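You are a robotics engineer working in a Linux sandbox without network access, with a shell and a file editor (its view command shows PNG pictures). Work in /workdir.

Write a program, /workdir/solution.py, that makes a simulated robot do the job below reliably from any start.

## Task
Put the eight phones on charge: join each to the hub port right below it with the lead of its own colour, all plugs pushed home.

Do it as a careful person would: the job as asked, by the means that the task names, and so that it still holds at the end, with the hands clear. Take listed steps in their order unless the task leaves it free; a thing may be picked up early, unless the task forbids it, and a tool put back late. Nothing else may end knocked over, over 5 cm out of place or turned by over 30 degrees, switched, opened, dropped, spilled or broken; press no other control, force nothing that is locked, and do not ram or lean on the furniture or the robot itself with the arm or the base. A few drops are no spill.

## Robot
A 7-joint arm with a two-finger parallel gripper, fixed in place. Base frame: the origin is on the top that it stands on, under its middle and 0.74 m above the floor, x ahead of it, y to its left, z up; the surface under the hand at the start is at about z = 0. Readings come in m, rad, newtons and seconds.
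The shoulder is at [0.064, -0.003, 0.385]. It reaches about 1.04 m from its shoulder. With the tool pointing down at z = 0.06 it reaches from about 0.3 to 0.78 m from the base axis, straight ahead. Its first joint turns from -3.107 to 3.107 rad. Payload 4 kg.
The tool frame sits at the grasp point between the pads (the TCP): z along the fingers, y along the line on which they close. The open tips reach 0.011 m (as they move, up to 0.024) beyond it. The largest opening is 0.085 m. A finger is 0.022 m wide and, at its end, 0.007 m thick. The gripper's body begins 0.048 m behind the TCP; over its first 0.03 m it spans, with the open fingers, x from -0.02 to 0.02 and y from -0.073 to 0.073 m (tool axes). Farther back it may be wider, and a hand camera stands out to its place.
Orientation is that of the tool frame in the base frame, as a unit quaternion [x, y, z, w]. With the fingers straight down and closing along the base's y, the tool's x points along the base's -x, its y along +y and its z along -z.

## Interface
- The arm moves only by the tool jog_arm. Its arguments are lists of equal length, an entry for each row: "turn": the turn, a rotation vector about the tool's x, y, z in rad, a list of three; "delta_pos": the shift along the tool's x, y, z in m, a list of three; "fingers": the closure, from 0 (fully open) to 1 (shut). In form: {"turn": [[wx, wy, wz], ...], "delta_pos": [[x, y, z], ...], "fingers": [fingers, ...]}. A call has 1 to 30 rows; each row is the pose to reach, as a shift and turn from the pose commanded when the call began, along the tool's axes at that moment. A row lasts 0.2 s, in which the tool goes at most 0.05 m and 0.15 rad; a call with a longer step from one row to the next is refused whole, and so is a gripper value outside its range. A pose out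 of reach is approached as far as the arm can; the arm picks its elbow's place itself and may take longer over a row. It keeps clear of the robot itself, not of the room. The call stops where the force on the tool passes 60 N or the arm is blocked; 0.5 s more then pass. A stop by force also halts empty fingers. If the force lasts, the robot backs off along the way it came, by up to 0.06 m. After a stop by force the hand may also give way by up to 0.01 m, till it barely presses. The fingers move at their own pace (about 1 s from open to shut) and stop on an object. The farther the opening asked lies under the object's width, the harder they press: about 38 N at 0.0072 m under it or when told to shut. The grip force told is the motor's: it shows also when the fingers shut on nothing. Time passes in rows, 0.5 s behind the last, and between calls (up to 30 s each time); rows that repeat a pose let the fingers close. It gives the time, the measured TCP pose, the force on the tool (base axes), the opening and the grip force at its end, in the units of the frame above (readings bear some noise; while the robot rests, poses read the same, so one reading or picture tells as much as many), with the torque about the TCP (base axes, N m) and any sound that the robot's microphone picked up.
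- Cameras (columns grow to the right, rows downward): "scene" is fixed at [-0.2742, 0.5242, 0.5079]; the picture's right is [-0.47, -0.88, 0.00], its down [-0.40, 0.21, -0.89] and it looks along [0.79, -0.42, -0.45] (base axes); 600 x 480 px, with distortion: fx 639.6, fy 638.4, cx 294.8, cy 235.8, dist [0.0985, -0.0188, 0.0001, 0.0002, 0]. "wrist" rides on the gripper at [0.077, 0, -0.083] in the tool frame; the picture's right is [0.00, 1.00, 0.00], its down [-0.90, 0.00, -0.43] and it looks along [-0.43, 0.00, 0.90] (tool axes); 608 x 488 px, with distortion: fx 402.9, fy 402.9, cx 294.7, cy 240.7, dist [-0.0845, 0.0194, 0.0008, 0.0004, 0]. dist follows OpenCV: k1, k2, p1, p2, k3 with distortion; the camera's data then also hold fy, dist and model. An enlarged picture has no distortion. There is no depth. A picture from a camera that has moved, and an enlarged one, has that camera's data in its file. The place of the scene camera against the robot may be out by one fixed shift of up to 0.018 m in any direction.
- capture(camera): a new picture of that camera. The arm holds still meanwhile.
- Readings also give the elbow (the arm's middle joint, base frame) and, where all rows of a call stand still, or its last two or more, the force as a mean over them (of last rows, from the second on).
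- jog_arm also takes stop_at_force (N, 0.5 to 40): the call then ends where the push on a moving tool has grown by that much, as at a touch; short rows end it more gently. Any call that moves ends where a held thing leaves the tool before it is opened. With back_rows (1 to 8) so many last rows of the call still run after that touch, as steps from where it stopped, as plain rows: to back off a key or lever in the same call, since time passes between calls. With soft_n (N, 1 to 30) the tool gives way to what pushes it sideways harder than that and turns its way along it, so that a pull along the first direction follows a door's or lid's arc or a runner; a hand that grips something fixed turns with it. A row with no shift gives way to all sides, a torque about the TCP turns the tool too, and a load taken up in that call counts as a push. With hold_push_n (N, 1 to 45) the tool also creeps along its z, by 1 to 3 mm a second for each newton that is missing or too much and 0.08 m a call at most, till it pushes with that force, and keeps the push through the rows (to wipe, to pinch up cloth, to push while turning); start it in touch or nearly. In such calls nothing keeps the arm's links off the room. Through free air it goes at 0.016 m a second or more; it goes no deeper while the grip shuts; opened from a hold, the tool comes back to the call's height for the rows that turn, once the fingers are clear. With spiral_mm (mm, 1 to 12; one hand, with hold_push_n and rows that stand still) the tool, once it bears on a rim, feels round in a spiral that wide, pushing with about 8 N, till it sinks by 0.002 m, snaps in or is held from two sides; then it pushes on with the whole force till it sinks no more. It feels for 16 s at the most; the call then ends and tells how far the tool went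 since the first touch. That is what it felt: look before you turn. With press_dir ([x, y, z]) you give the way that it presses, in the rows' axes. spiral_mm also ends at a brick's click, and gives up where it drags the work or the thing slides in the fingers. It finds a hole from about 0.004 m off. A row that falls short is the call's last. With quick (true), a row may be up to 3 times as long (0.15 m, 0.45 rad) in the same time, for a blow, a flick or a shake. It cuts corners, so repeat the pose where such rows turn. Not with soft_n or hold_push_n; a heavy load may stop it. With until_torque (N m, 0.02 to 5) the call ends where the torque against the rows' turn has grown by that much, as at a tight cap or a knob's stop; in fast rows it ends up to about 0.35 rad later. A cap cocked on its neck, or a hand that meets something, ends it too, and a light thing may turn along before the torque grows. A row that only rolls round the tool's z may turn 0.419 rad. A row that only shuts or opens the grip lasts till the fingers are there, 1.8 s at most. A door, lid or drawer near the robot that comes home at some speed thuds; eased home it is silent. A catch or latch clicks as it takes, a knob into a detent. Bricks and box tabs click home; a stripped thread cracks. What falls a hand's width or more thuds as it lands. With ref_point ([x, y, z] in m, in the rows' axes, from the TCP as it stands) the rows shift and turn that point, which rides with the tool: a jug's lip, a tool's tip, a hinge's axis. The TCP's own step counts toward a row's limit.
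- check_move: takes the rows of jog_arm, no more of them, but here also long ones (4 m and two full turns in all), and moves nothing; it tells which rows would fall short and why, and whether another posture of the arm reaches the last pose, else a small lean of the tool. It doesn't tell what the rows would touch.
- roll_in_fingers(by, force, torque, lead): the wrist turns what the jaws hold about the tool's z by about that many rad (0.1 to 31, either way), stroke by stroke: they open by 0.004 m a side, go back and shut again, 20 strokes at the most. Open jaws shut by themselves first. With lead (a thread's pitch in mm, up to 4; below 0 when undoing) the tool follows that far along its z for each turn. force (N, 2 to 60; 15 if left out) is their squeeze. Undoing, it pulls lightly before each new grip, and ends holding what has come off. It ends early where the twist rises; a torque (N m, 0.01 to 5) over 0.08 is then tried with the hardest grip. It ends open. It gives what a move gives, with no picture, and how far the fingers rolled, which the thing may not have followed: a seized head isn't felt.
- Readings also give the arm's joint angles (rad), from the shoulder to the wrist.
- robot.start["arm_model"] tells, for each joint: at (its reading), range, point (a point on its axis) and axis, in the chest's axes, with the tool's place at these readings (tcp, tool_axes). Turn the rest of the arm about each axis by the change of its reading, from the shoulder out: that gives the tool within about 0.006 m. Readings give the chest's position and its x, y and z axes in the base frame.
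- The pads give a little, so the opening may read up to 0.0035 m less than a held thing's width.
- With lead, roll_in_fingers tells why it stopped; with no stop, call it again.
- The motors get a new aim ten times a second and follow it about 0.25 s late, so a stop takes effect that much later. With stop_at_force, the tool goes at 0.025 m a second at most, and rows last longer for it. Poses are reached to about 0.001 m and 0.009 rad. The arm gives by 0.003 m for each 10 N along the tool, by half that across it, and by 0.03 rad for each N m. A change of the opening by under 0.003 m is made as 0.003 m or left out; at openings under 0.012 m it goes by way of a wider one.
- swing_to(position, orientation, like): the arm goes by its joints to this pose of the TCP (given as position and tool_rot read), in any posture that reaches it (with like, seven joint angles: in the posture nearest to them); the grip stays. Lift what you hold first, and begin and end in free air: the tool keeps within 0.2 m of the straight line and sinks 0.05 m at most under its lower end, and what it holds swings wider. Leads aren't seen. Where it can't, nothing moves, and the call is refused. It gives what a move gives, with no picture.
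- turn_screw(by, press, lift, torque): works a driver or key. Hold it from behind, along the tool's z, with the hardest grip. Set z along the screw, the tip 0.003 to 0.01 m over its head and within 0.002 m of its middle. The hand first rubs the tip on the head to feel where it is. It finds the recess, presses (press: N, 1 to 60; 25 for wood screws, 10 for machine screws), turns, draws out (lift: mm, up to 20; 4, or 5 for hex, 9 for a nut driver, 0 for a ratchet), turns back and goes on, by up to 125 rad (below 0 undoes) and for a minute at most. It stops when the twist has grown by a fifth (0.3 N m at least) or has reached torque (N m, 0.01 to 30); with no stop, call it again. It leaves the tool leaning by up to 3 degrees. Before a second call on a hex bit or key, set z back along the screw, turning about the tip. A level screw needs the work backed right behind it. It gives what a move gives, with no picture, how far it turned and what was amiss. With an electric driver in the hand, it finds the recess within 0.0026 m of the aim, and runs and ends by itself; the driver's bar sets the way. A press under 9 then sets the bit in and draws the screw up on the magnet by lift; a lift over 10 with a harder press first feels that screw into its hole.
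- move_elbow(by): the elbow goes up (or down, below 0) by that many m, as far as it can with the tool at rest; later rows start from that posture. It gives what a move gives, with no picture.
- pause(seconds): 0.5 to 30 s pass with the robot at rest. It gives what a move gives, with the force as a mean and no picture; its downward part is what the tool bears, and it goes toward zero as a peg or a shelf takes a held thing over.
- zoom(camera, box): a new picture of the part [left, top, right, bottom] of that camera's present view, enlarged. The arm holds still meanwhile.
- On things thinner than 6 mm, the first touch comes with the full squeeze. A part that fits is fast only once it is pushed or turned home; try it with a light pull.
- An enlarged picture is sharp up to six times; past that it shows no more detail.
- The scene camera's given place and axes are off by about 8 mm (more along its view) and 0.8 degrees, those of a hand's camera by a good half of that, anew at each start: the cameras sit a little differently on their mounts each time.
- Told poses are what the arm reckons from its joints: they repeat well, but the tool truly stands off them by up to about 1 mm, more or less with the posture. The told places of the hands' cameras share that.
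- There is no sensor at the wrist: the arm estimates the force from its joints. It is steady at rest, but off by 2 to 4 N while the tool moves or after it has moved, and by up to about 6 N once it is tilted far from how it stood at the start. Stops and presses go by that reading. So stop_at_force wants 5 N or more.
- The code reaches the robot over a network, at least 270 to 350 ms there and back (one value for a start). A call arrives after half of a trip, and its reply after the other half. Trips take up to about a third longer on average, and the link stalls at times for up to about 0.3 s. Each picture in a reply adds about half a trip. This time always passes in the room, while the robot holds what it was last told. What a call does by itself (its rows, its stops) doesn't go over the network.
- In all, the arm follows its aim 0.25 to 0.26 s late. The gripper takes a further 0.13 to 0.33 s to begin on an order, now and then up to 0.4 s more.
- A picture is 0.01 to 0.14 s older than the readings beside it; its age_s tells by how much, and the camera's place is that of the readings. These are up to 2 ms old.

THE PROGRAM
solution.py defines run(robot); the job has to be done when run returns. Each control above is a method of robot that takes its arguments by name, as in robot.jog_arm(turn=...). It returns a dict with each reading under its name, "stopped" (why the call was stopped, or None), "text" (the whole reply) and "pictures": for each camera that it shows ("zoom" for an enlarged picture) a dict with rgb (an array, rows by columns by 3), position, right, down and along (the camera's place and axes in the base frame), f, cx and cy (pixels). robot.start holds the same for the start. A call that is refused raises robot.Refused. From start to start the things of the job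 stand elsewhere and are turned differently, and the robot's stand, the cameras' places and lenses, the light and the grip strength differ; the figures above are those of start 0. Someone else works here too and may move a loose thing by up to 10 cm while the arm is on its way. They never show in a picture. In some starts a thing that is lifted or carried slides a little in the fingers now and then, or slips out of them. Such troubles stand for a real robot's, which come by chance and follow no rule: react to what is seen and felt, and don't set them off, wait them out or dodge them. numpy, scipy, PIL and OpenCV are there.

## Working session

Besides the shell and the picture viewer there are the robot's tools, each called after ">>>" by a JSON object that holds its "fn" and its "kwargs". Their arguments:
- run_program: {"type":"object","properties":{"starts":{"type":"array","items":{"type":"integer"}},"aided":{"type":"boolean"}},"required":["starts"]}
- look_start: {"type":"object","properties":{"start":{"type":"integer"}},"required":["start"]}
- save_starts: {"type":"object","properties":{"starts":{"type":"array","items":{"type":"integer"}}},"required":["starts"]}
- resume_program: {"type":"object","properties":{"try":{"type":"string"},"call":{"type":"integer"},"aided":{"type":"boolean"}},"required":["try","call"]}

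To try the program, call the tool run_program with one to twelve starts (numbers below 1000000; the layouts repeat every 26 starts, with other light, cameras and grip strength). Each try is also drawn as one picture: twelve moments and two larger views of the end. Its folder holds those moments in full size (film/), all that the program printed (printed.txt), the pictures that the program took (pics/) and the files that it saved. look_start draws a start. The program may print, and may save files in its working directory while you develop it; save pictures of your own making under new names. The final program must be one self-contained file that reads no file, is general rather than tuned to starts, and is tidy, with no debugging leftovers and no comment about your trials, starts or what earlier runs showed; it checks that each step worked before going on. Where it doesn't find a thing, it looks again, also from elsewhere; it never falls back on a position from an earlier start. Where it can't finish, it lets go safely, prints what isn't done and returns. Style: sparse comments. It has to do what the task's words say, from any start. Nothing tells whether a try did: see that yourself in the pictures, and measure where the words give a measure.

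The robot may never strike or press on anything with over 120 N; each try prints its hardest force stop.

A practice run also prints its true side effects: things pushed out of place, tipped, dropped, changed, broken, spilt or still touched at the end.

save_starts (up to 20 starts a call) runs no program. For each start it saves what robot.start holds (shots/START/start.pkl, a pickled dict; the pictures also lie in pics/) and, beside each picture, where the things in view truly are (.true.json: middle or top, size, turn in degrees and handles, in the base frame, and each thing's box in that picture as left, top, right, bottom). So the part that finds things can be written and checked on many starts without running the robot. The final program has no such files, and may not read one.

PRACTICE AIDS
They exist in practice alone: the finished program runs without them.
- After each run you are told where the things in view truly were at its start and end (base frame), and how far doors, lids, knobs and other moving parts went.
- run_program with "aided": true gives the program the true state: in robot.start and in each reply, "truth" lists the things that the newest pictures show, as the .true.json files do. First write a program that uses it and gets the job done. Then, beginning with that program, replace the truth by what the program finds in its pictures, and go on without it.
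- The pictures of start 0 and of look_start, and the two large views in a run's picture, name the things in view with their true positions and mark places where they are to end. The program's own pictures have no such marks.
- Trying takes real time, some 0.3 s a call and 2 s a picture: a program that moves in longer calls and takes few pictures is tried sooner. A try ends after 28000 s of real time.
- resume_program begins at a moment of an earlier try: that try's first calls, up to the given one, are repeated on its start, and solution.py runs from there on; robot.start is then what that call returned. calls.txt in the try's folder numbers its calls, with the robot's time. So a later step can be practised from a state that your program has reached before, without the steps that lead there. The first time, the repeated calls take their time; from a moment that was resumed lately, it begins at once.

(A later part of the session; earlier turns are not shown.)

```bash
cd /workdir && cat src/c_leads.py
```

```text
# Finding plugs and cables

Kind = namedtuple('Kind', 'name width height nose nose_width nose_height')
WIDE = Kind('wide', 0.016, 0.008, 0.0085, 0.012, 0.0045)
SMALL = Kind('small', 0.012, 0.007, 0.006, 0.0082, 0.003)
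CORD = Kind('cable', 0.004, 0.004, 0.0, 0.0, 0.0)
Plug = namedtuple('Plug', 'kind centre yaw pitch colour score', defaults=(0.0, 0.0, None, 0.0))
Lead = namedtuple('Lead', 'plugs cable points radii shown')
BODY = 0.0215
CABLE = 0.216
CABLE_STEP = 0.004


def heading(yaw):
    return np.stack([-np.sin(yaw), np.cos(yaw), np.zeros_like(yaw)], -1)


def tail(plug):
    return plug.centre - (BODY / 2 + 0.006) * heading(plug.yaw)


def best_of(plugs):
    return max(plugs.values(), key=lambda plug: plug.score)


def shade_distance(image, colour, darkest, lightest):
    """Distance of each pixel from the colour, seen in any light between two factors."""
    factor = np.clip((image * colour).sum(-1) / ((colour * colour).sum(-1) + 1), darkest, lightest)
    return np.linalg.norm(image - factor[..., None] * colour, axis=-1)


class Palette:
    """The phones' colours, each in every strength of light and sheen."""

    def __init__(self, colours):
        colours = np.array(colours) * [0.96, 1.0, 1.08]
        light = colours[colours.min(1).argmax()]
        self.table = np.zeros((PORTS, 64, 64, 64), np.float32)
        gain, sheen = np.mgrid[0.8:3.0:150j, 0:1:40j].reshape(2, -1, 1)
        for k, colour in enumerate(colours):
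            shades = np.minimum(gain * colour + sheen * np.minimum(0.3 * gain, 0.6) * light, 255)
            shades = shades[shades.min(1) < 256 * (colour.min() / light.min()) ** 0.25]
            elsewhere = np.ones((64, 64, 64), bool)
            elsewhere[tuple((shades // 4).astype(int).T)] = False
            self.table[k] = 4 * ndimage.distance_transform_edt(elsewhere)

    def gap(self, image, k=slice(None)):
        red, green, blue = np.moveaxis(np.asarray(image).astype(int) // 4, -1, 0)
        return self.table[k, red, green, blue]

    def likeness(self, image, k, ground):
        """Near 1 where a pixel has the k-th colour rather than that of the ground."""
        unmixed = np.clip(image + 0.3 * (image - ground), 0, 255)
        gap = np.minimum(self.gap(image, k), self.gap(unmixed, k) + 2) + 4
        contrast = shade_distance(image, ground, 0.55, 1.1)
        return contrast ** 3 / (contrast ** 3 + (1.5 * gap) ** 3 + 20 ** 3) / (1 + (gap / 30) ** 4)


def plug_templates(kind, yaws, lean, offsets):
    """Weights for the top's own colour and for that colour in shade, at each yaw.

    The offsets lie in the plane of the plug's top; lean is how far its foot appears shifted.
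    """
    cos, sin = np.cos(yaws, dtype=np.float32)[:, None], np.sin(yaws, dtype=np.float32)[:, None]
    u, v = (cos * offsets[0] + sin * offsets[1]), (cos * offsets[1] - sin * offsets[0])
    du, dv = (cos * float(lean[0]) + sin * float(lean[1])) / 2, (cos * float(lean[1]) - sin * float(lean[0])) / 2
    half, end = kind.width / 2, BODY / 2
    off_top = np.maximum(np.abs(u) - half, np.abs(v) - end)
    across, along = np.abs(u - du), v - dv
    off_body = np.maximum(across - half - np.abs(du), np.abs(along) - end - np.abs(dv))
    off_nose = np.maximum(across - kind.nose_width / 2, np.abs(along - end - kind.nose / 2) - kind.nose / 2)
    off_tail = np.maximum(across - 0.002, np.abs(along + end + 0.007) - 0.007)

    def within(distance):
        return np.clip(0.5 - distance / 0.001, 0, 1)

    def share(weight):
        return weight / (weight.sum(1, keepdims=True) + 1e-6)

    nose = within(off_nose + 0.0005) * within(0.0005 - off_top)
    tail = within(off_tail + 0.0005) * within(-off_body)
    around = (within(np.minimum(off_body - 0.003, off_tail - 0.005)) * within(-off_body)
              * within(0.001 - off_nose) * within(0.0015 - off_tail))
    beyond = within(np.maximum(across - 0.003, np.abs(along - end - kind.nose - 0.003) - 0.002))
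    return (0.45 * share(within(off_top)) - 0.2 * share(nose),
            0.35 * share(within(off_body)) + 0.2 * share(tail) - 0.8 * share(around) - 0.1 * share(beyond))


def fit_plugs(view, palette, seed, floor=0.0):
    """The best fit of each kind of plug to the patch of even colour at the seed."""
    res, half, reach = 0.001, 28, 7
    yaws = np.arange(-np.pi, np.pi, np.pi / 24)
    size, top = 2 * (half + reach) + 1, np.array([seed[0], seed[1], floor + 0.0075])
    patch = view.sample(grid(top - (half + reach) * res * (X + Y), res * X, res * Y, size, size))
    core = slice(half + reach - 2, half + reach + 3)
    colour = np.median(patch[core, core], (0, 1))
    ground = np.median(patch[::2, ::2], (0, 1))
    gaps = palette.gap(colour)
    if gaps.min() > 25:
        return {}
    shaded = palette.likeness(patch, gaps.argmin(), ground)
    own = shaded / (1 + (shade_distance(patch, colour, 0.88, 1.12) / (12 + 0.06 * colour.max())) ** 4)
    if shaded[core, core].mean() < 0.35:
        return {}
    windows = [np.lib.stride_tricks.sliding_window_view(layer, (2 * half + 1,) * 2)
               .reshape((2 * reach + 1) ** 2, -1).astype(np.float32) for layer in (own, shaded)]
    offsets = (np.indices((2 * half + 1,) * 2).reshape(2, -1)[::-1] - half).astype(np.float32) * res
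    sight = top - view.origin
    fits = {}
    for kind in (WIDE, SMALL):
        weights = plug_templates(kind, yaws, sight * kind.height / sight[2], offsets)
        score = (windows[0] @ weights[0].T + windows[1] @ weights[1].T) / shaded[core, core].mean()
        place, turn = np.unravel_index(score.argmax(), score.shape)
        shift = (np.array(divmod(place, 2 * reach + 1)) - reach)[::-1] * res
        centre = np.append(top[:2] + shift, floor + kind.height / 2)
        plug = fit_outline(view, Plug(kind, centre, float(yaws[turn]), colour=colour))
        fits[kind] = plug._replace(score=(plug.score + float(score.max())) / 2)
    return fits


def plug_edges(kind, eye):
    """Points on a plug's outline as seen from the eye, and their outward directions; plug axes."""
    half, end, top = kind.width / 2 - 0.0003, BODY / 2, kind.height / 2
    nose, tip, thin = kind.nose_width / 2, end + kind.nose, kind.height / 4
    edges = [([1.5e-3 - half, end, top if eye[1] < end else thin], X, kind.width - 0.003, Y, 6),
             ([1.5e-3 - nose, tip, thin if eye[1] < tip else -thin], X, kind.nose_width - 0.003, Y, 4)]
    for side in (-1, 1):
        level = 1 if side * eye[0] < half else -1
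        edges += [([side * half, 0.002 - end, level * top], Y, BODY - 0.004, side * X, 8),
                  ([side * nose, end + 0.003, level * thin], Y, kind.nose - 0.0045, side * X, 3),
                  ([side * 0.0038, 0.0008 - end, top if eye[1] > -end else -top], side * X, half - 0.005, -Y, 2),
                  ([side * 0.002, -end - 0.009, 0], Y, 0.004, side * X, 2)]
    return np.array([[start + t * along, outward] for start, along, length, outward, count in edges
                     for t in np.linspace(0, length, count)]).transpose(1, 0, 2)


def edge_profiles(view, points, outward, steps):
    """How sharply the colour changes along each outward line, against the sharpest change nearby."""
    lines = view.sample(points[:, None] + steps[:, None] * outward[:, None])
    slope = np.linalg.norm(ndimage.gaussian_filter1d(lines, 2, axis=1, order=1, mode='nearest'), axis=2)
    return slope / (ndimage.maximum_filter1d(slope, 17, axis=1) + 1.5)


def fit_outline(view, plug):
    """Move a plug in its own plane until its outline lies on the picture's edges."""
    steps = np.linspace(-0.006, 0.006, 49)
    for reach, swing in ((0.003, 0.15), (0.001, 0.04)):
        axes = turn_z(plug.yaw)
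        points, outward = plug_edges(plug.kind, (view.origin - plug.centre) @ axes)
        profiles = edge_profiles(view, plug.centre + points @ axes.T, outward @ axes.T, steps)
        moves = np.mgrid[-1:1:13j, -1:1:13j, -1:1:11j].reshape(3, -1).T * [reach, reach, swing]
        shifts = moves @ [outward[:, 0], outward[:, 1], np.cross(points, outward)[:, 2]]
        where = np.stack(np.broadcast_arrays((shifts - steps[0]) / 0.00025, np.arange(len(points))), -1)
        score = read(profiles, where).mean(1)
        move = moves[score.argmax()]
        plug = plug._replace(centre=plug.centre + axes[:, :2] @ move[:2], yaw=float(wrap(plug.yaw + move[2])))
    return plug._replace(score=float(score.max()))


class TableMap:
    """The table from above, pieced together from the views with least glare and slant."""

    RES = 0.001

    def __init__(self, views, palette, low=(-0.16, -0.5), high=(0.64, 0.0)):
        self.views, self.palette, self.low = views, palette, np.array(low)
        self.shape = columns, rows = np.round((np.array(high) - low) / self.RES).astype(int)
        coarse = grid([*(self.low + 1.5 * self.RES), 0.003], 4 * self.RES * X, 4 * self.RES * Y,
                      columns // 4, rows // 4)
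        size = (4 * (columns // 4), 4 * (rows // 4))
        self.rgb = np.zeros((size[1], size[0], 3), np.float32)
        self.ground = self.rgb.copy()
        self.source = np.full(size[::-1], -1)
        least = np.full(size[::-1], 50.0)
        for i, view in enumerate(views):
            rgb = read(view.rgb, cv2.resize(view.project(coarse), size))
            small = cv2.resize(rgb, coarse.shape[1::-1], interpolation=cv2.INTER_AREA)
            ground = cv2.medianBlur(small.astype(np.uint8), 15).astype(np.float32)
            clear = view.clear(coarse).astype(np.uint8)
            sight = coarse - view.origin
            slant = np.linalg.norm(sight, axis=-1) ** 2 / view.origin[2]
            glare = np.log(cv2.GaussianBlur(small.min(2), (0, 0), 4, sigmaY=2.5) + 20)
            border = np.maximum(1 - cv2.distanceTransform(clear, cv2.DIST_L2, 3) / 7, 0)
            cost = cv2.resize(np.log(slant) + 3 * glare + 2 * border + 100 * (1.0 - clear), size)
            better = cost < least
            least[better], self.source[better] = cost[better], i
            self.rgb[better], self.ground[better] = rgb[better], cv2.resize(ground, size)[better]
        self.seen = self.source >= 0

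    def pixels(self, points):
        return (np.asarray(points)[..., :2] - self.low) / self.RES

    def candidates(self):
        mean = cv2.blur(self.rgb, (8, 8))
        spread = np.sqrt(np.maximum(cv2.blur(self.rgb ** 2, (8, 8)) - mean ** 2, 0).sum(2))
        contrast = shade_distance(mean, self.ground, 0.7, 1.15)
        strength = cv2.GaussianBlur(contrast / (spread + 6), (0, 0), 1.5) * self.seen
        seeds = np.argwhere((strength == cv2.dilate(strength, np.ones((11, 11)))) & (strength > 0.9)
                            & (contrast > 15))
        fits = [fit_plugs(self.views[self.source[row, column]], self.palette,
                          self.low + self.RES * np.array([column, row]))
                for row, column in sorted(seeds, key=lambda seed: -strength[tuple(seed)])[:120]]
        found = []
        for fit in sorted(filter(None, fits), key=lambda fit: -best_of(fit).score):
            if all(np.linalg.norm(best_of(fit).centre - best_of(other).centre) > 0.011 for other in found):
                found.append(fit)
        return found

    def leads(self):
        """The plugs and the cable of each phone's colour, as far as they show."""
        fits = self.candidates()
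        slots = [(k, kind) for k in range(PORTS) for kind in (WIDE, SMALL)]
        merit = np.zeros((len(slots), len(fits) + len(slots)))
        for j, fit in enumerate(fits):
            gaps = self.palette.gap(fit[WIDE].colour)
            merit[:, j] = [fit[kind].score - 0.52 - 0.005 * gaps[k] - 0.015 * (gaps[k] - gaps.min())
                           for k, kind in slots]
        plugs = {}
        for i, j in zip(*linear_sum_assignment(merit, maximize=True)):
            if merit[i, j] > 0:
                plugs.setdefault(slots[i][0], {})[slots[i][1]] = fits[j][slots[i][1]]
        return {k: self.trace(k, pair) for k, pair in plugs.items()}

    def wood(self):
        colour = np.median(self.ground[::4, ::4][self.seen[::4, ::4]], 0)
        step = np.log(self.ground + 25) - np.log(colour + 25)
        level = step.mean(2)
        return self.seen & (np.linalg.norm(step - level[..., None], axis=2) < 0.2) & (level > -0.7)

    def trace(self, k, plugs):
        """Follow the cable from the better plug; a plug that it does not reach is dropped."""
        likeness = cv2.GaussianBlur(self.palette.likeness(self.rgb, k, self.ground), (0, 0), 1.0)
        image = cv2.morphologyEx(likeness, cv2.MORPH_TOPHAT, np.ones((9, 9)))
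        first, *others = sorted(plugs.values(), key=lambda plug: -plug.score)
        turns = np.linspace(-0.42, 0.42, 13)
        paths = (tail(first) + np.outer(np.linspace(-0.002, 0.002, 5), heading(first.yaw + np.pi / 2)))[:, None]
        yaw, gain = np.full(5, first.yaw + np.pi), np.zeros(5)
        for _ in range(round(CABLE / CABLE_STEP)):
            yaws = yaw[:, None] + turns
            ahead = paths[:, -1:] + CABLE_STEP * heading(yaws)
            gains = (gain[:, None] + read(image, self.pixels(ahead)) - 2.5 * turns ** 2).ravel()
            order = np.argsort(-gains)[:2500]
            cells = np.round(ahead.reshape(-1, 3)[order] / 0.002) @ [1e6, 1e3, 0]
            cells += np.round(yaws.ravel()[order] / 0.2)
            keep = order[np.sort(np.unique(cells, return_index=True)[1])[:500]]
            paths = np.concatenate([paths[keep // len(turns)], ahead.reshape(-1, 1, 3)[keep]], 1)
            yaw, gain = yaws.ravel()[keep], gains[keep]
        for other in others:
            gain = gain - 400 * np.minimum(np.linalg.norm(paths[:, -1] - tail(other), axis=1), 0.03)
        cable = paths[gain.argmax()]
        plugs = {plug.kind: plug for plug in [first] + others
                 if plug is first or plug.score > 0.66 or np.linalg.norm(cable[-1] - tail(plug)) < 0.02}
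        cable = cable if first.kind is WIDE else cable[::-1]
        bodies = [plug.centre + np.outer(np.arange(-3, 5) * 0.004, heading(plug.yaw)) for plug in plugs.values()]
        points = np.vstack([cable] + bodies)
        radii = np.repeat([0.002] + [kind.width / 2 for kind in plugs], [len(cable)] + [8] * len(plugs))
        return Lead(plugs, cable, points[:, :2], radii, read(likeness, self.pixels(points)))


def find_plug(view, palette, k, kind, near, radius):
    """The plug of the k-th colour and of that kind on the table near a place, or None."""
    found = []
    for fit in TableMap([view], palette, near[:2] - radius - 0.04, near[:2] + radius + 0.04).candidates():
        plug, gaps = fit[kind], palette.gap(fit[kind].colour)
        distance = np.linalg.norm((plug.centre - near)[:2])
        if distance < radius and plug.centre[1] < -0.012 and gaps[k] < gaps.min() + 6 and plug.score > 0.56:
            found.append(plug._replace(score=2 * plug.score - best_of(fit).score - distance / 2))
    return max(found, key=lambda plug: plug.score, default=None)


def find_shift(view, palette, k, cable):
    """How far a traced cable now lies from its trace, or None if it is no longer about there."""
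    points = cable[view.clear(cable)] * [1, 1, 0] + 0.002 * Z
    if len(points) < 10:
        return None
    shifts = grid([-0.006, -0.006, 0], 0.001 * X, 0.001 * Y, 13, 13).reshape(-1, 3)
    colours = view.sample(points + shifts[:, None])
    score = palette.likeness(colours, k, np.median(colours, (0, 1))).mean(1)
    note('shift', score.max(), np.median(score))
    return shifts[score.argmax()] if score.max() > np.median(score) + 0.15 else None


# Measuring a plug in enlarged pictures

def plug_axes(plug):
    return Rotation.from_euler('ZX', [plug.yaw, -plug.pitch]).as_matrix()


def silhouette(kind, eye):
    """Points on a plug's silhouette, their outward directions, and which are not on the metal nose."""
    edges = [([0, -BODY / 2 - back, 0], Y, side * X, 0.0024, True)
             for side in (-1, 1) for back in (0.004, 0.0055, 0.007)]
    for middle, size, radius, painted in (
            (np.zeros(3), [kind.width, BODY, kind.height], 0.0012, True),
            ((BODY + kind.nose) / 2 * Y, [kind.nose_width, kind.nose, kind.nose_height], 0.0, False)):
        half = np.array(size) / 2
        for signs in np.array(list(np.ndindex(3, 3, 3))) - 1:
            if np.abs(signs).sum() == 2 and (signs * (eye - middle) > half).sum() == 1:
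                along = 1.0 - np.abs(signs)
                reach = half @ along - 0.001
                edges += [(middle + signs * (half - radius) + t * along, along, signs, radius, painted)
                          for t in np.linspace(-reach, reach, int(reach / 0.0009) + 1)]
    points, along, side, radius, painted = map(np.array, zip(*edges))
    outward = np.cross(along, eye - points)
    outward *= np.sign((outward * side).sum(1))[:, None] / np.linalg.norm(outward, axis=1)[:, None]
    behind_boot = (np.abs(points[:, 1] + BODY / 2) < 0.002) & (np.abs(points[:, 0]) < 0.004)
    behind_body = np.abs(points[:, 1] - BODY / 2 - 0.0012) < 0.0015
    shown = ~(behind_boot | behind_body)
    return (points + radius[:, None] * outward)[shown], outward[shown], painted[shown]


class Closeup:
    """An enlarged view, for matching the silhouette of a plug of the k-th colour."""

    def __init__(self, view, palette, k):
        rgb = cv2.GaussianBlur(view.rgb.astype(np.float32), (0, 0), 1.2)
        likeness = palette.likeness(rgb, k, np.median(rgb[::8, ::8], (0, 1)))
        self.view, self.layers = view, np.dstack([np.sqrt(rgb), likeness]).astype(np.float32)

    def match(self, kind, centres, axes, blur, with_nose=True):
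        """A score for each of many poses that lie close together."""
        view = self.view
        points, outward, painted = silhouette(kind, (view.origin - centres[0]) @ axes[0])
        at = view.project(centres[:, None] + points @ axes.transpose(0, 2, 1))
        step = view.project(centres[0] + (points + blur * outward) @ axes[0].T) - at[0]
        change = read(self.layers, at - step) - read(self.layers, at + step)
        edge = np.linalg.norm(change[..., :3], axis=2)
        return (edge / (edge + 0.8) + 0.5 * painted * change[..., 3])[:, painted | with_nose].mean(1)


def fit_pose(closeups, plug):
    """Fit the place and attitude of a plug that rests on the table, by ever narrower sampling."""
    random, kind = np.random.default_rng(0), plug.kind
    feet = np.array([[0, -BODY / 2, -kind.height / 2], [0, BODY / 2, -kind.height / 2],
                     [0, BODY / 2 + kind.nose, -kind.nose_height / 2]])
    centre, attitude = plug.centre + 0.0005 * Z, plug_axes(plug._replace(pitch=0.08))
    spread = np.diag([0.0015, 0.003, 0.0012, 0.13, 0.06, 0.08])
    for blur in (0.0015, 0.0012, 0.001, 0.0007, 0.0005, 0.0004, 0.0003, 0.0003):
        moves = np.vstack([np.zeros(6), random.standard_normal((round(blur * 1.5e6), 6)) @ spread])
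        centres = centre + moves[:, :3] @ attitude.T
        axes = attitude @ Rotation.from_rotvec(moves[:, 3:]).as_matrix()
        score = np.mean([closeup.match(kind, centres, axes, blur) for closeup in closeups], 0)
        lowest = centres[:, 2] + (axes[:, 2] @ feet.T).min(1)
        best = moves[np.argsort(score - 40 * np.minimum(np.abs(lowest), 0.002))[-len(moves) // 16:]]
        move, spread = best.mean(0), 1.15 * np.linalg.cholesky(np.cov(best.T)).T
        centre, attitude = centre + attitude @ move[:3], attitude @ Rotation.from_rotvec(move[3:]).as_matrix()
    yaw, lift, _ = Rotation.from_matrix(attitude).as_euler('ZXY')
    centre[2] = max(centre[2] - 0.001, -(feet @ attitude[2]).min())
    return plug._replace(centre=centre, yaw=float(yaw), pitch=-float(lift), score=float(score.max()))


def standoff(closeup, seated):
    """How far a plug stands out from its seat in a port, or None if the port is empty."""
    shifts = np.mgrid[-0.001:0.001:9j, 0.001:-0.009:41j, 0:0:1j].reshape(3, -1).T
    score = closeup.match(seated.kind, seated.centre + shifts, np.eye(3)[None], 0.0004, with_nose=False)
    note('standoff', seated.kind.name, round(float(score.max()), 2), round(float(np.median(score)), 2), shifts[score.argmax()] * 1000)
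    return -shifts[score.argmax(), 1] if score.max() > 0.56 else None
```

```bash
cd /workdir && cat src/d_hand.py
```

```text
# Taking, laying down and plugging in

SLACK = 0.007
TILTS = np.arange(-0.5, 0.66, 0.05)
LAY_PATH = np.array([[0.015, -0.01, 0.22], [0.015, -0.01, 0.16], [0.015, -0.04, 0.14],
                     [0.015, -0.12, 0.07], [0.015, -0.1, 0.02], [0.0, 0.0, 0.0]])


def seat(kind, port):
    return Plug(kind, port - BODY / 2 * Y)


def grip_point(plug, tilt):
    """Where the TCP stands when the very tips of the pads hold the plug by its sides."""
    tip = [0, 0.004 * np.sin(tilt) - 0.0035, 0.001 + FINGER_HALF * abs(np.sin(tilt)) - plug.kind.height / 2]
    return plug.centre + plug_axes(plug) @ (tip - TIP_SHUT * tool_axes(0, tilt)[:, 2])


def obstacles(plugged):
    """Points on the hub, on the rack and round the plugs in their ports, with what lies under them."""
    section = [(-0.001, 0.01), (-0.001, 0.056), (0.053, 0.056), (0.053, 0.1), (0.12, 0.11)]
    points = [grid([-0.045, y, z], 0.01 * X, 0, 56, 1)[0] for start, end in zip(section, section[1:])
              for y, z in np.linspace(start, end, 8)]
    for plug in plugged:
        corner = plug.centre + [-plug.kind.width / 2 - 0.002, -0.024, 0.005]
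        points += [grid(corner + side * (plug.kind.width + 0.004) * X, 0.008 * Y, -0.009 * Z, 5, 4).reshape(-1, 3)
                   for side in (0, 1)]
    return np.vstack(points)


def collides(plug, tilt, points):
    """Whether the hand or its camera would touch any of the points while it grips the plug."""
    x, y, z = ((points - grip_point(plug, tilt)) @ tool_axes(plug.yaw, tilt - plug.pitch)).T
    jaw = (plug.kind.width + SLACK) / 2
    levels = [-0.08, -0.048, -0.025, -0.012, 0.004, 0.024]
    depth = np.interp(z, levels, [0.035, 0.02, 0.015, 0.012, 0.011, 0.011], right=0)
    width = np.interp(z, levels, [0.068, 0.06, jaw + 0.036, jaw + 0.018, jaw + 0.012, jaw + 0.008])
    camera = (z < -0.06) & (np.abs(x - 0.05) < 0.05) & (np.abs(y) < 0.045)
    return bool((camera | ((np.abs(x) < depth) & (np.abs(y) < width))).any())


class Hand:
    def __init__(self, arm, palette):
        self.arm, self.palette = arm, palette
        self.held, self.tilt = None, 0.0
        self.obstacles = obstacles([])

    def strain(self, plug, tilt):
        return self.arm.stretch(grip_point(plug, tilt), tool_axes(plug.yaw, tilt - plug.pitch))

    def can_hold(self, plug, tilt):
        return self.strain(plug, tilt) < 0.015 and not collides(plug, tilt, self.obstacles)

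    def best_tilt(self, *plugs):
        """The most comfortable tilt at which the hand can hold every one of these, or None."""
        def discomfort(tilt):
            return abs(tilt - 0.15) + 12 * sum(max(self.strain(plug, tilt) + 0.025, 0) for plug in plugs)

        return next((tilt for tilt in sorted(TILTS, key=discomfort)
                     if all(self.can_hold(plug, tilt) for plug in plugs)), None)

    def tilt_for(self, *plugs):
        tilt = self.best_tilt(*plugs)
        if tilt is None:
            raise Setback('the hand cannot get at it')
        return tilt

    def pose(self, centre, yaw=0.0):
        """The tool's pose that puts the held thing there, level."""
        return grip_point(Plug(self.held, centre, yaw), self.tilt), self.arm.wound(yaw, centre), self.tilt

    def rise(self, height, **options):
        arm = self.arm
        if arm.aim[2] < height - 0.005:
            arm.travel((np.append(arm.aim[:2], height), arm.yaw, arm.tilt), **options)

    def go(self, spot, yaw, tilt):
        """Move the empty hand, high above everything if it has far to go."""
        arm = self.arm
        if np.linalg.norm((arm.aim - spot)[:2]) > 0.12 or abs(arm.yaw - yaw) > 0.6:
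            self.rise(0.15)
            arm.travel((np.append(spot[:2], max(spot[2], 0.15)), yaw, tilt), (spot, yaw, tilt))
        else:
            arm.travel((spot, yaw, tilt))

    def hover(self, plug, tilt):
        """Stand over a plug, so that the camera sees it from behind."""
        yaw = self.arm.wound(plug.yaw, plug.centre)
        self.go(plug.centre + 0.115 * Z + (0.018 - 0.07 * tilt) * heading(yaw), yaw, tilt)

    def take(self, k, plug, goal):
        """Measure a plug on the table from beside and behind, and grip it as its goal requires."""
        arm = self.arm
        arm.set_opening(0.05)
        yaw = arm.wound(plug.yaw, plug.centre)
        spots = [plug.centre + 0.135 * Z + side * heading(yaw + np.pi / 2) for side in (-0.1, 0.1)]
        self.go(min(spots, key=lambda s: max(arm.stretch(s, tool_axes(yaw, 0.15)), -0.02) + 0.01 * s[1]), yaw, 0.15)
        seen = find_plug(arm.look(), self.palette, k, plug.kind, plug.centre, 0.015)
        if seen is None:
            raise Setback('the plug is no longer there')
        closeups = [Closeup(arm.zoom(seen.centre), self.palette, k)]
        self.hover(seen, self.tilt_for(seen, goal))
        closeups.append(Closeup(arm.zoom(seen.centre), self.palette, k))
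        plug = fit_pose(closeups, seen)
        note('close', k, plug.kind.name, plug.centre - k * PITCH * X, 'yaw %.0f pitch %.0f score %.2f %.2f' % (np.degrees(plug.yaw), np.degrees(plug.pitch), seen.score, plug.score), check(arm, k, plug))
        if plug.score < 0.68:
            raise Setback('the plug does not show clearly')
        self.grip(plug, self.tilt_for(plug, goal))
        return plug

    def take_cord(self, k, cord, cable, tilt):
        self.arm.set_opening(0.05)
        self.hover(cord, tilt)
        shift = find_shift(self.arm.look(), self.palette, k, cable)
        if shift is None:
            raise Setback('the lead is no longer there')
        self.grip(cord._replace(centre=cord.centre + shift), tilt)

    def take_from_port(self, plug):
        tilt = self.tilt_for(plug)
        self.arm.set_opening(0.05)
        self.hover(plug, tilt)
        self.grip(plug, tilt)

    def grip(self, plug, tilt):
        arm = self.arm
        point, attitude = grip_point(plug, tilt), (arm.wound(plug.yaw, plug.centre), tilt - plug.pitch)
        arm.set_opening(max(plug.kind.width + SLACK, 0.013))
        arm.travel((point + 0.06 * Z, *attitude), (point + 0.018 * Z, *attitude), step=0.02)
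        arm.travel((point, *attitude), step=0.005, stop_at_force=12)
        if np.linalg.norm(arm.position - point) > 0.003:
            raise Setback('the hand did not get there')
        arm.set_opening(0)
        arm.move(arm.aim, hold=3, loaded=True)
        note('grip', plug.kind.name, arm.width, 'tilt %.2f strain %.3f' % (tilt, self.strain(plug, tilt)), arm.force, (arm.position - point) * 1000, np.round(arm.reading['joint angles'], 1))
        if plug.kind is not CORD and abs(arm.width - plug.kind.width) > 0.0015:
            raise Setback('the plug is not square in the fingers')
        self.held, self.tilt = plug.kind, tilt

    def release(self):
        arm = self.arm
        self.held = None
        arm.set_opening(max(arm.width + SLACK, 0.013))
        arm.move(arm.aim, hold=3, loaded=True)
        arm.resync()
        arm.move(np.append(arm.aim[:2], max(arm.aim[2] + 0.04, 0.13)), step=0.02)

    def set_down(self):
        arm = self.arm
        height = grip_point(Plug(self.held, self.held.height / 2 * Z), self.tilt)[2] + 0.001
        arm.move(np.append(arm.aim[:2], height), step=0.006, stop_at_force=8, loaded=True)
        self.release()

    def let_go(self):
        """After a setback, put down in front of the hub whatever is still held."""
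        arm = self.arm
        if self.held is None or arm.width < 0.0005:
            return self.release()
        arm.move(np.array([arm.aim[0], min(arm.aim[1], -0.06), arm.aim[2]]), step=0.01, stop_at_force=20, loaded=True)
        self.set_down()

    def carry(self, centre, yaw):
        """Bring a hanging lead to a place, keeping well back from the hub on the way."""
        arm = self.arm
        goal, yaw, tilt = self.pose(centre, yaw)
        back = [np.array([x, min(y, -0.13), z]) for x, y, z in (arm.aim, goal)]
        arm.travel((back[0], arm.yaw, tilt), (back[1], yaw, tilt), (goal, yaw, tilt), step=0.03)

    def lay_at_hub(self, goal):
        """Let the lead hang from its wide plug, then lay it down as a U on the way to the port."""
        first, *rest = goal.centre - 0.025 * Y + LAY_PATH
        self.rise(0.27, step=0.025)
        self.carry(first, 0.0)
        self.arm.travel(*map(self.pose, rest), step=0.015)

    def lift_to_port(self, plug, goal):
        """Bring a plug from the table nearby to the front of its port."""
        front = goal.centre - 0.028 * Y + 0.002 * Z
        risen = np.array([0.8 * plug.centre[0] + 0.2 * front[0], plug.centre[1] - 0.005, front[2]])
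        self.arm.travel(self.pose(plug.centre + 0.025 * Z - 0.005 * Y, plug.yaw),
                        self.pose(risen, plug.yaw / 2), self.pose(front), step=0.015)

    def drag(self, cord, shift):
        self.arm.travel(*[self.pose(cord.centre + 0.008 * Z + share * shift, cord.yaw) for share in (0, 1)], step=0.015)
        self.set_down()

    def move_by_bend(self, spot):
        """Let a lead hang from its bend, and lay it down with the bend at the spot."""
        yaw = spot.yaw + np.pi / 2
        self.rise(0.2, step=0.02)
        self.carry(spot.out([0, 0.12, 0.18]), yaw)
        path = ([0, 0.12, 0.14], [0, 0.08, 0.115], [0, 0.02, 0.06], [0, 0, 0.02])
        self.arm.travel(*[self.pose(spot.out(point), yaw) for point in path], step=0.015)
        self.set_down()

    def push(self, home):
        """Push the held plug straight at its port; True if it went in."""
        arm = self.arm
        rest, snapped = arm.force, False
        for depth in (-0.002, 0.002, 0.0055, 0.009, 0.012, 0.015):
            if not arm.move(home + depth * Y, step=0.003, hold=1, loaded=True):
                raise Setback(arm.reading['stopped'])
            snapped |= 'snap' in arm.reading['text']
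            push, short = (rest - arm.force)[1], (home - arm.position)[1]
            note('  push', depth, round(push, 1), round(short * 1000, 1), snapped)
            if push > (15 if snapped or short > self.held.nose - 0.002 else 22):
                break
        arm.move(arm.aim + (arm.force - rest) * [0.0003, 0.0005, 0.0003], hold=1, loaded=True)
        return snapped or short < 0.002

    def insert(self, goal):
        """Plug in the held plug; after a miss, feel for the port all round."""
        arm = self.arm
        back = (self.held.nose + 0.004) * Y
        for offset in (0 * Z, Z, -Z, X, -X):
            home = grip_point(goal, self.tilt) + 0.0025 * offset
            for _ in range(2):
                arm.travel((home - back, 0.0, self.tilt), step=0.006, hold=1)
            note('before', check(arm, None, Plug(self.held, arm.position - grip_point(Plug(self.held, np.zeros(3)), self.tilt)), look=True))
            if self.push(home):
                return True
            arm.move(home - back, step=0.004, loaded=True)
        return False
```

```bash
cd /workdir && cat src/e_job.py src/dev.py build.py
```

```text
# The job

FLUSH = 0.0017
SCANS = (
    [(x, y, 0.25) for x, y in ((0.12, -0.37), (0.06, -0.22), (0.24, -0.22), (0.42, -0.22), (0.37, -0.37))],
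    [(x, y, 0.19) for y, way in ((-0.4, -1), (-0.27, 1), (-0.14, -1)) for x in (0.02, 0.17, 0.32, 0.47)[::way]],
)


def in_zone(points, k):
    """Which points lie where the k-th lead is laid while it is plugged in."""
    return (np.abs(points[..., 0] - k * PITCH - 0.04) < 0.07) & (points[..., 1] > -0.185)


def touching(one, other):
    gaps = np.linalg.norm(one.points[:, None] - other.points, axis=2) - one.radii[:, None] - other.radii
    return np.nonzero(gaps < -0.001)


def covers(one, other):
    mine, theirs = touching(one, other)
    return len(mine) > 0 and one.shown[mine].mean() > other.shown[theirs].mean()


def finger_room(plug, leads):
    """The room left between the opened fingers and whatever lies beside the plug or cable."""
    points = np.vstack([lead.points for lead in leads.values()])
    radii = np.concatenate([lead.radii for lead in leads.values()])
    across, along = np.abs((points - plug.centre[:2]) @ turn_z(plug.yaw)[:2, :2] + [0, 0.003]).T
    beside = across > 0.004
    outer = max(plug.kind.width + SLACK, 0.013) / 2 + FINGER_THICK
    gaps = np.hypot(np.maximum(across - outer, 0), np.maximum(along - FINGER_HALF, 0)) - radii
    return gaps[beside].min()


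def turned_over(lead):
    """Whether the cable bends to the wrong side on its way from the wide plug to the small one."""
    steps = np.diff(lead.cable, axis=0)
    return wrap(np.diff(np.arctan2(steps[:, 1], steps[:, 0]))).sum() < -0.5


def cord_at(lead, index):
    way = lead.cable[index - 2] - lead.cable[index + 2]
    return Plug(CORD, np.append(lead.cable[index, :2], 0.002), np.arctan2(-way[0], way[1]))


class Job:
    def __init__(self, arm):
        self.arm = arm
        phone_ports, colours = survey(arm)
        self.seats = {(k, kind): seat(kind, ports[k]) for k in range(PORTS)
                      for kind, ports in ((WIDE, port_places(0)), (SMALL, phone_ports))}
        self.palette = Palette(colours)
        self.hand = Hand(arm, self.palette)
        self.standoffs = {}

    def pending(self, k):
        return [kind for kind in (WIDE, SMALL) if self.standoffs.get((k, kind), np.inf) > FLUSH]

    def plugged(self, k):
        return [kind for kind in (WIDE, SMALL) if (k, kind) in self.standoffs]

    def inspect(self, k):
        """See how far the plugs stand out from the k-th pair of ports."""
        arm = self.arm
        arm.set_opening(OPENING)
        self.hand.go(np.array([k * PITCH - 0.04, 0.03, 0.16]), 0.0, 0.15)
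        for kind in (WIDE, SMALL):
            goal = self.seats[k, kind]
            self.standoffs[k, kind] = standoff(Closeup(arm.zoom(goal.centre), self.palette, k), goal)
        self.standoffs = {key: out for key, out in self.standoffs.items() if out is not None}
        self.hand.obstacles = obstacles([self.seats[key] for key in self.standoffs if key[0] != k])
        note('inspect', k, [round(self.standoffs.get((k, kind), -1) * 1000, 1) for kind in (WIDE, SMALL)])

    def scan(self):
        """Map the table, from more places if a loose lead does not show whole."""
        arm = self.arm
        loose = [k for k in range(PORTS) if not self.plugged(k)]
        self.hand.rise(0.22)
        arm.set_opening(OPENING)
        views, leads = [], {}
        for places in SCANS:
            for place in np.array(places):
                if not views:
                    arm.swing(place, 0.0, 0.15)
                arm.travel((place, 0.0, 0.15))
                views.append(arm.look())
            table = TableMap(views, self.palette)
            for k, lead in table.leads().items():
                if k in loose and (k not in leads or len(leads[k].plugs) < max(len(lead.plugs), 2)):
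                    leads[k] = lead
            note('scan', {k: len(lead.plugs) for k, lead in leads.items()}, picture(table, leads))
            if all(k in leads and len(leads[k].plugs) == 2 for k in loose):
                break
        return table, leads

    def free_spot(self, k, now, table, leads, tilt):
        """Where the k-th lead can wait for its turn, as a frame at its bend, and whether to drag it there."""
        taken = (~table.wood()).astype(np.uint8)
        for j, lead in leads.items():
            for pixel, radius in zip(table.pixels(lead.points), lead.radii):
                if j != k:
                    cv2.circle(taken, pixel.astype(int), int(radius / table.RES) + 2, 1, -1)
        room = cv2.distanceTransform(1 - taken, cv2.DIST_L2, 3) * table.RES
        shape = grid([-0.032, 0, 0], 0.016 * X, 0.014 * Y, 5, 11).reshape(-1, 3)
        lead = leads[k]
        start = lead.cable[len(lead.cable) // 2] * [1, 1, 0]
        trails = len(lead.plugs) == 2 and not turned_over(lead) and all(abs(p.yaw) < 0.8 for p in lead.plugs.values())
        options = []
        for yaw in (0.0, np.pi / 2):
            for bend in grid([0.06, -0.43, 0], 0.02 * X, 0.02 * Y, 23, 11).reshape(-1, 3):
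                spot, shift = Frame(bend, yaw), bend - start
                points = spot.out(shape)
                crowding = np.mean(np.maximum(1 - read(room, table.pixels(points)) / 0.025, 0) ** 2)
                cost = crowding + sum(in_zone(points, j).any() for j in range(now, k + 1))
                options.append((cost + 0.3 + 0.01 * yaw + 0.02 * abs(bend[0] - 0.25), spot, False))
                if trails and not yaw and abs(shift[0]) < -0.7 * shift[1] - 0.03:
                    way = read(room, table.pixels(np.linspace(start, bend, 30)))
                    options.append((cost + 2 * np.mean(way < 0.012) + 0.5 * abs(shift[0]) - 0.1 * shift[1], spot, True))
        for _, spot, dragged in sorted(options, key=lambda option: option[0]):
            wide = Plug(WIDE, spot.out([-0.02, 0.12, 0.004]), spot.yaw)
            if (self.hand.can_hold(Plug(CORD, spot.origin + 0.002 * Z, spot.yaw + np.pi / 2), tilt)
                    and self.hand.best_tilt(wide, self.seats[k, WIDE]) is not None):
                return spot, dragged
        raise Setback('there is no room to put a lead aside')

    def park(self, k, now, table, leads):
        """Take a lead by its cable, as near to the middle as there is room, and put it aside."""
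        hand, lead = self.hand, leads[k]
        middle = len(lead.cable) // 2
        cords = {i: cord_at(lead, middle + i) for i in range(-20, 21)}
        order = sorted(cords, key=lambda i: abs(i) + 4000 * max(0.003 - finger_room(cords[i], leads), 0))
        cord = next((cords[i] for i in order if hand.best_tilt(cords[i]) is not None), cords[0])
        tilt = hand.tilt_for(cord)
        spot, dragged = self.free_spot(k, now, table, leads, tilt)
        note('park', k, 'drag' if dragged else 'lift', order[0], cord.centre, spot.origin, spot.yaw)
        hand.take_cord(k, cord, lead.cable, tilt)
        if dragged:
            hand.drag(cord, (spot.origin - lead.cable[middle]) * [1, 1, 0])
        else:
            hand.move_by_bend(spot)

    def tilt_beside(self, k, plug):
        """The tilt for bringing a plug to its port past the lead's other, seated plug; or None."""
        hand, others = self.hand, self.hand.obstacles
        hand.obstacles = np.vstack([others, obstacles([self.seats[k, WIDE if plug.kind is SMALL else SMALL]])])
        tilt = hand.best_tilt(plug, self.seats[k, plug.kind])
        hand.obstacles = others
        return tilt

    def first_plug(self, k):
        """Clear the way for the k-th lead, or else plug it into the hub."""
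        hand, goal = self.hand, self.seats[k, WIDE]
        table, leads = self.scan()
        if k not in leads:
            raise Setback('its lead is not to be seen')
        first = next((j for j in leads if j != k and in_zone(leads[j].points, k).any()), k)
        for _ in leads:
            first = next((j for j in leads if j != first and covers(leads[j], leads[first])), first)
        wide, small = leads[k].plugs.get(WIDE), leads[k].plugs.get(SMALL)
        if (first != k or wide is None or turned_over(leads[k]) or finger_room(wide, leads) < 0.001
                or hand.best_tilt(wide, goal) is None):
            return self.park(first, k, table, leads)
        wide = hand.take(k, wide, goal)
        if (small and np.linalg.norm((wide.centre - goal.centre)[:2]) < 0.06 and abs(wide.yaw) < 0.5
                and self.tilt_beside(k, small) is not None):
            hand.lift_to_port(wide, goal)
        else:
            hand.lay_at_hub(goal)
        self.plug_in(k)

    def second_plug(self, k, kind):
        """Plug in the free end of a lead; if that cannot be got at, pull the other end out again."""
        arm, hand, goal = self.arm, self.hand, self.seats[k, kind]
        near = np.array([k * PITCH + 0.05, -0.075, 0.0])
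        arm.set_opening(OPENING)
        for offset, yaw in (([-0.02, -0.04, 0.16], 0.0), ([0.02, -0.12, 0.17], 0.2), ([-0.06, -0.02, 0.15], -0.3)):
            hand.go(near + offset, yaw, 0.1)
            plug = find_plug(arm.look(), self.palette, k, kind, near, 0.12)
            if plug:
                break
        if plug and self.tilt_beside(k, plug) is not None:
            hand.obstacles = obstacles([self.seats[key] for key in self.standoffs])
            hand.lift_to_port(hand.take(k, plug, goal), goal)
            return self.plug_in(k)
        note('EV unplug', plug and (plug.centre - k * PITCH * X, round(plug.yaw, 2)))
        self.take_plugged(k, self.plugged(k)[0])
        hand.let_go()
        self.inspect(k)

    def take_plugged(self, k, kind):
        goal = self.seats[k, kind]
        self.hand.take_from_port(goal._replace(centre=goal.centre - self.standoffs[k, kind] * Y))

    def plug_in(self, k):
        hand = self.hand
        if not hand.insert(self.seats[k, hand.held]):
            raise Setback('the plug did not go in')
        hand.release()
        self.inspect(k)

    def press_home(self, k, kind):
        note('EV press')
        self.take_plugged(k, kind)
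        self.hand.push(grip_point(self.seats[k, kind], self.hand.tilt))
        self.hand.release()
        self.inspect(k)

    def connect(self, k):
        """Work on the k-th lead until both its plugs are seen to be home, or setbacks abound."""
        setbacks, doubt = 0, True
        for _ in range(24):
            try:
                if doubt:
                    self.inspect(k)
                doubt, pending = False, self.pending(k)
                if not pending or setbacks > 7:
                    return
                if pending[0] in self.plugged(k):
                    self.press_home(k, pending[0])
                elif self.plugged(k):
                    self.second_plug(k, pending[0])
                else:
                    self.first_plug(k)
            except (Setback, self.arm.robot.Refused) as setback:
                note('SETBACK', k, setback)
                setbacks, doubt = setbacks + 1, True
                self.hand.let_go()

    def work(self):
        """Go round the phones until a whole round finds nothing to do."""
        for _ in range(3):
            for k in range(PORTS):
                note('=== port', k, self.arm.reading['clock'])
                self.connect(k)
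            for k in reversed(range(PORTS)):
                self.inspect(k)
            if not any(map(self.pending, range(PORTS))):
                return


def run(robot):
    arm, job = Arm(robot), None
    try:
        job = Job(arm)
        job.work()
    except (Trouble, Setback, robot.Refused) as trouble:
        print('Stopped:', trouble)
        if job:
            job.hand.let_go()
    arm.move(np.append(arm.aim[:2], max(arm.aim[2], 0.25)))
    undone = [k + 1 for k in range(PORTS) if not job or job.pending(k)]
    print(f'Not on charge: the phones at ports {undone}.' if undone else 'All phones are on charge.')


import pickle, time, traceback
np.set_printoptions(precision=4, suppress=True, linewidth=200)
_LOG = []
def note(*a):
    if not _LOG: _LOG.append(open('log.txt', 'w'))
    print('[%d|%d]' % (Spy.calls, Spy.pics), *[('%.4f' % x if isinstance(x, (float, np.floating)) else x) for x in a], file=_LOG[0], flush=True)
class Spy:
    calls = 0; pics = 0; truth = None
    def __init__(s, robot): s._r = robot; s.start = robot.start; s.Refused = robot.Refused
    def __getattr__(s, name):
        def call(**kw):
            o = getattr(s._r, name)(**kw); Spy.calls += 1
            if o.get('truth'): Spy.truth = o['truth']
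            if o.get('stopped') or 'heard' in o['text']: note('  !', name, o.get('stopped'), [l for l in o['text'].split('\n') if 'heard' in l])
            return o
        return call
def keep(arm, view, tag=''):
    Spy.pics += 1
    p = dict(view.picture); p['png'] = cv2.imencode('.jpg', p.pop('rgb')[:, :, ::-1], [cv2.IMWRITE_JPEG_QUALITY, 97, cv2.IMWRITE_JPEG_SAMPLING_FACTOR, cv2.IMWRITE_JPEG_SAMPLING_FACTOR_444])[1]
    p.update(frame=(arm.frame.origin, arm.frame.yaw), mount=arm.mount_error, truth=Spy.truth, width=arm.width)
    pickle.dump(p, open('p%03d.pkl' % Spy.pics, 'wb')); return view
_look = Arm.look
Arm.look = lambda s, *a, **k: keep(s, _look(s, *a, **k))
_zoom = Arm.zoom
Arm.zoom = lambda s, *a, **k: keep(s, _zoom(s, *a, **k))
NAMES = 'red yellow blue white green purple orange black'.split()
def check(arm, k, plug, look=False):
    """error of a plug estimate against the truth, plug axes, mm"""
    if look and Spy.truth: arm.look()
    if plug is None or not Spy.truth or plug.kind is CORD: return ''
    ts = [t for t in Spy.truth if t['name'].startswith(plug.kind.name) and (k is None or NAMES[k] in t['name'])]
    if not ts: return 'no truth'
    t = min(ts, key=lambda t: np.linalg.norm(arm.frame.into(t['centre']) - plug.centre))
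    yaw = wrap(np.radians(t['yaw']) - arm.frame.yaw)
    if np.linalg.norm(arm.frame.into(t['centre']) - plug.centre) > 0.04: return 'no truth'
    e = (arm.frame.into(t['centre']) - plug.centre) @ turn_z(plug.yaw) - (0.00025 * Y if plug.kind is WIDE else -0.001 * Y)
    return 'TRUE%s dyaw %.0f tilt %s' % (np.round(e * 1000, 1), np.degrees(wrap(yaw - plug.yaw)), t['tilt'])
def picture(tm, leads, k=1.0):
    im = np.clip(tm.rgb, 0, 255).astype(np.uint8)[:, :, ::-1].copy()
    px = lambda p: np.round((tm.pixels(p) + .5) * k).astype(np.int32)
    for l in leads.values():
        for q, v in zip(px(l.cable), l.shown): cv2.circle(im, tuple(q), 1, (255, 255, 0) if v > .4 else (255, 0, 255), -1)
        for p in l.plugs.values():
            R = turn_z(p.yaw); w = p.kind.width / 2
            cv2.polylines(im, [px(p.centre + np.array([[-w, -.011, 0], [w, -.011, 0], [w, .011, 0], [0, .02, 0], [-w, .011, 0]]) @ R.T)], True, (255, 0, 255) if p.kind is WIDE else (255, 255, 0), 1)
    im = im[::-1].copy()
    for j, l in leads.items():
        for p in l.plugs.values():
            q = px(p.centre); cv2.putText(im, '%s%.0f' % ('RYBWGPOK'[j], p.score * 100), (q[0] - 14, im.shape[0] - q[1] - int(22 * k)), 0, .4, (0, 0, 0), 1)
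    cv2.imwrite('map%03d.jpg' % Spy.pics, im); return 'map%03d' % Spy.pics
import sys,glob,re,ast
# usage: build.py dev [mainfile] | final
parts=sorted(glob.glob('src/[a-z]_*.py'))
if sys.argv[1]=='dev':
    s=''.join(open(f).read() for f in parts)+open('src/dev.py').read()
    if len(sys.argv)>2: s+='\n\n'+open(sys.argv[2]).read()
    s+='''

_run = run
def run(robot):
    try: _run(Spy(robot))
    except BaseException as e:
        note(traceback.format_exc()); print('CRASH', repr(e)[:200])
'''
else:
    s=''.join(open(f).read() for f in parts)
    lines=s.split('\n'); drop=set()
    for n in ast.walk(ast.parse(s)):
        if isinstance(n,ast.Expr) and isinstance(n.value,ast.Call) and getattr(n.value.func,'id','')=='note':
            drop|=set(range(n.lineno-1,n.end_lineno))
    s='\n'.join(l for i,l in enumerate(lines) if i not in drop)
    assert 'note(' not in s
compile(s,'solution.py','exec')
open('solution.py','w').write(s); print(len(s.split('\n')),'lines')
```

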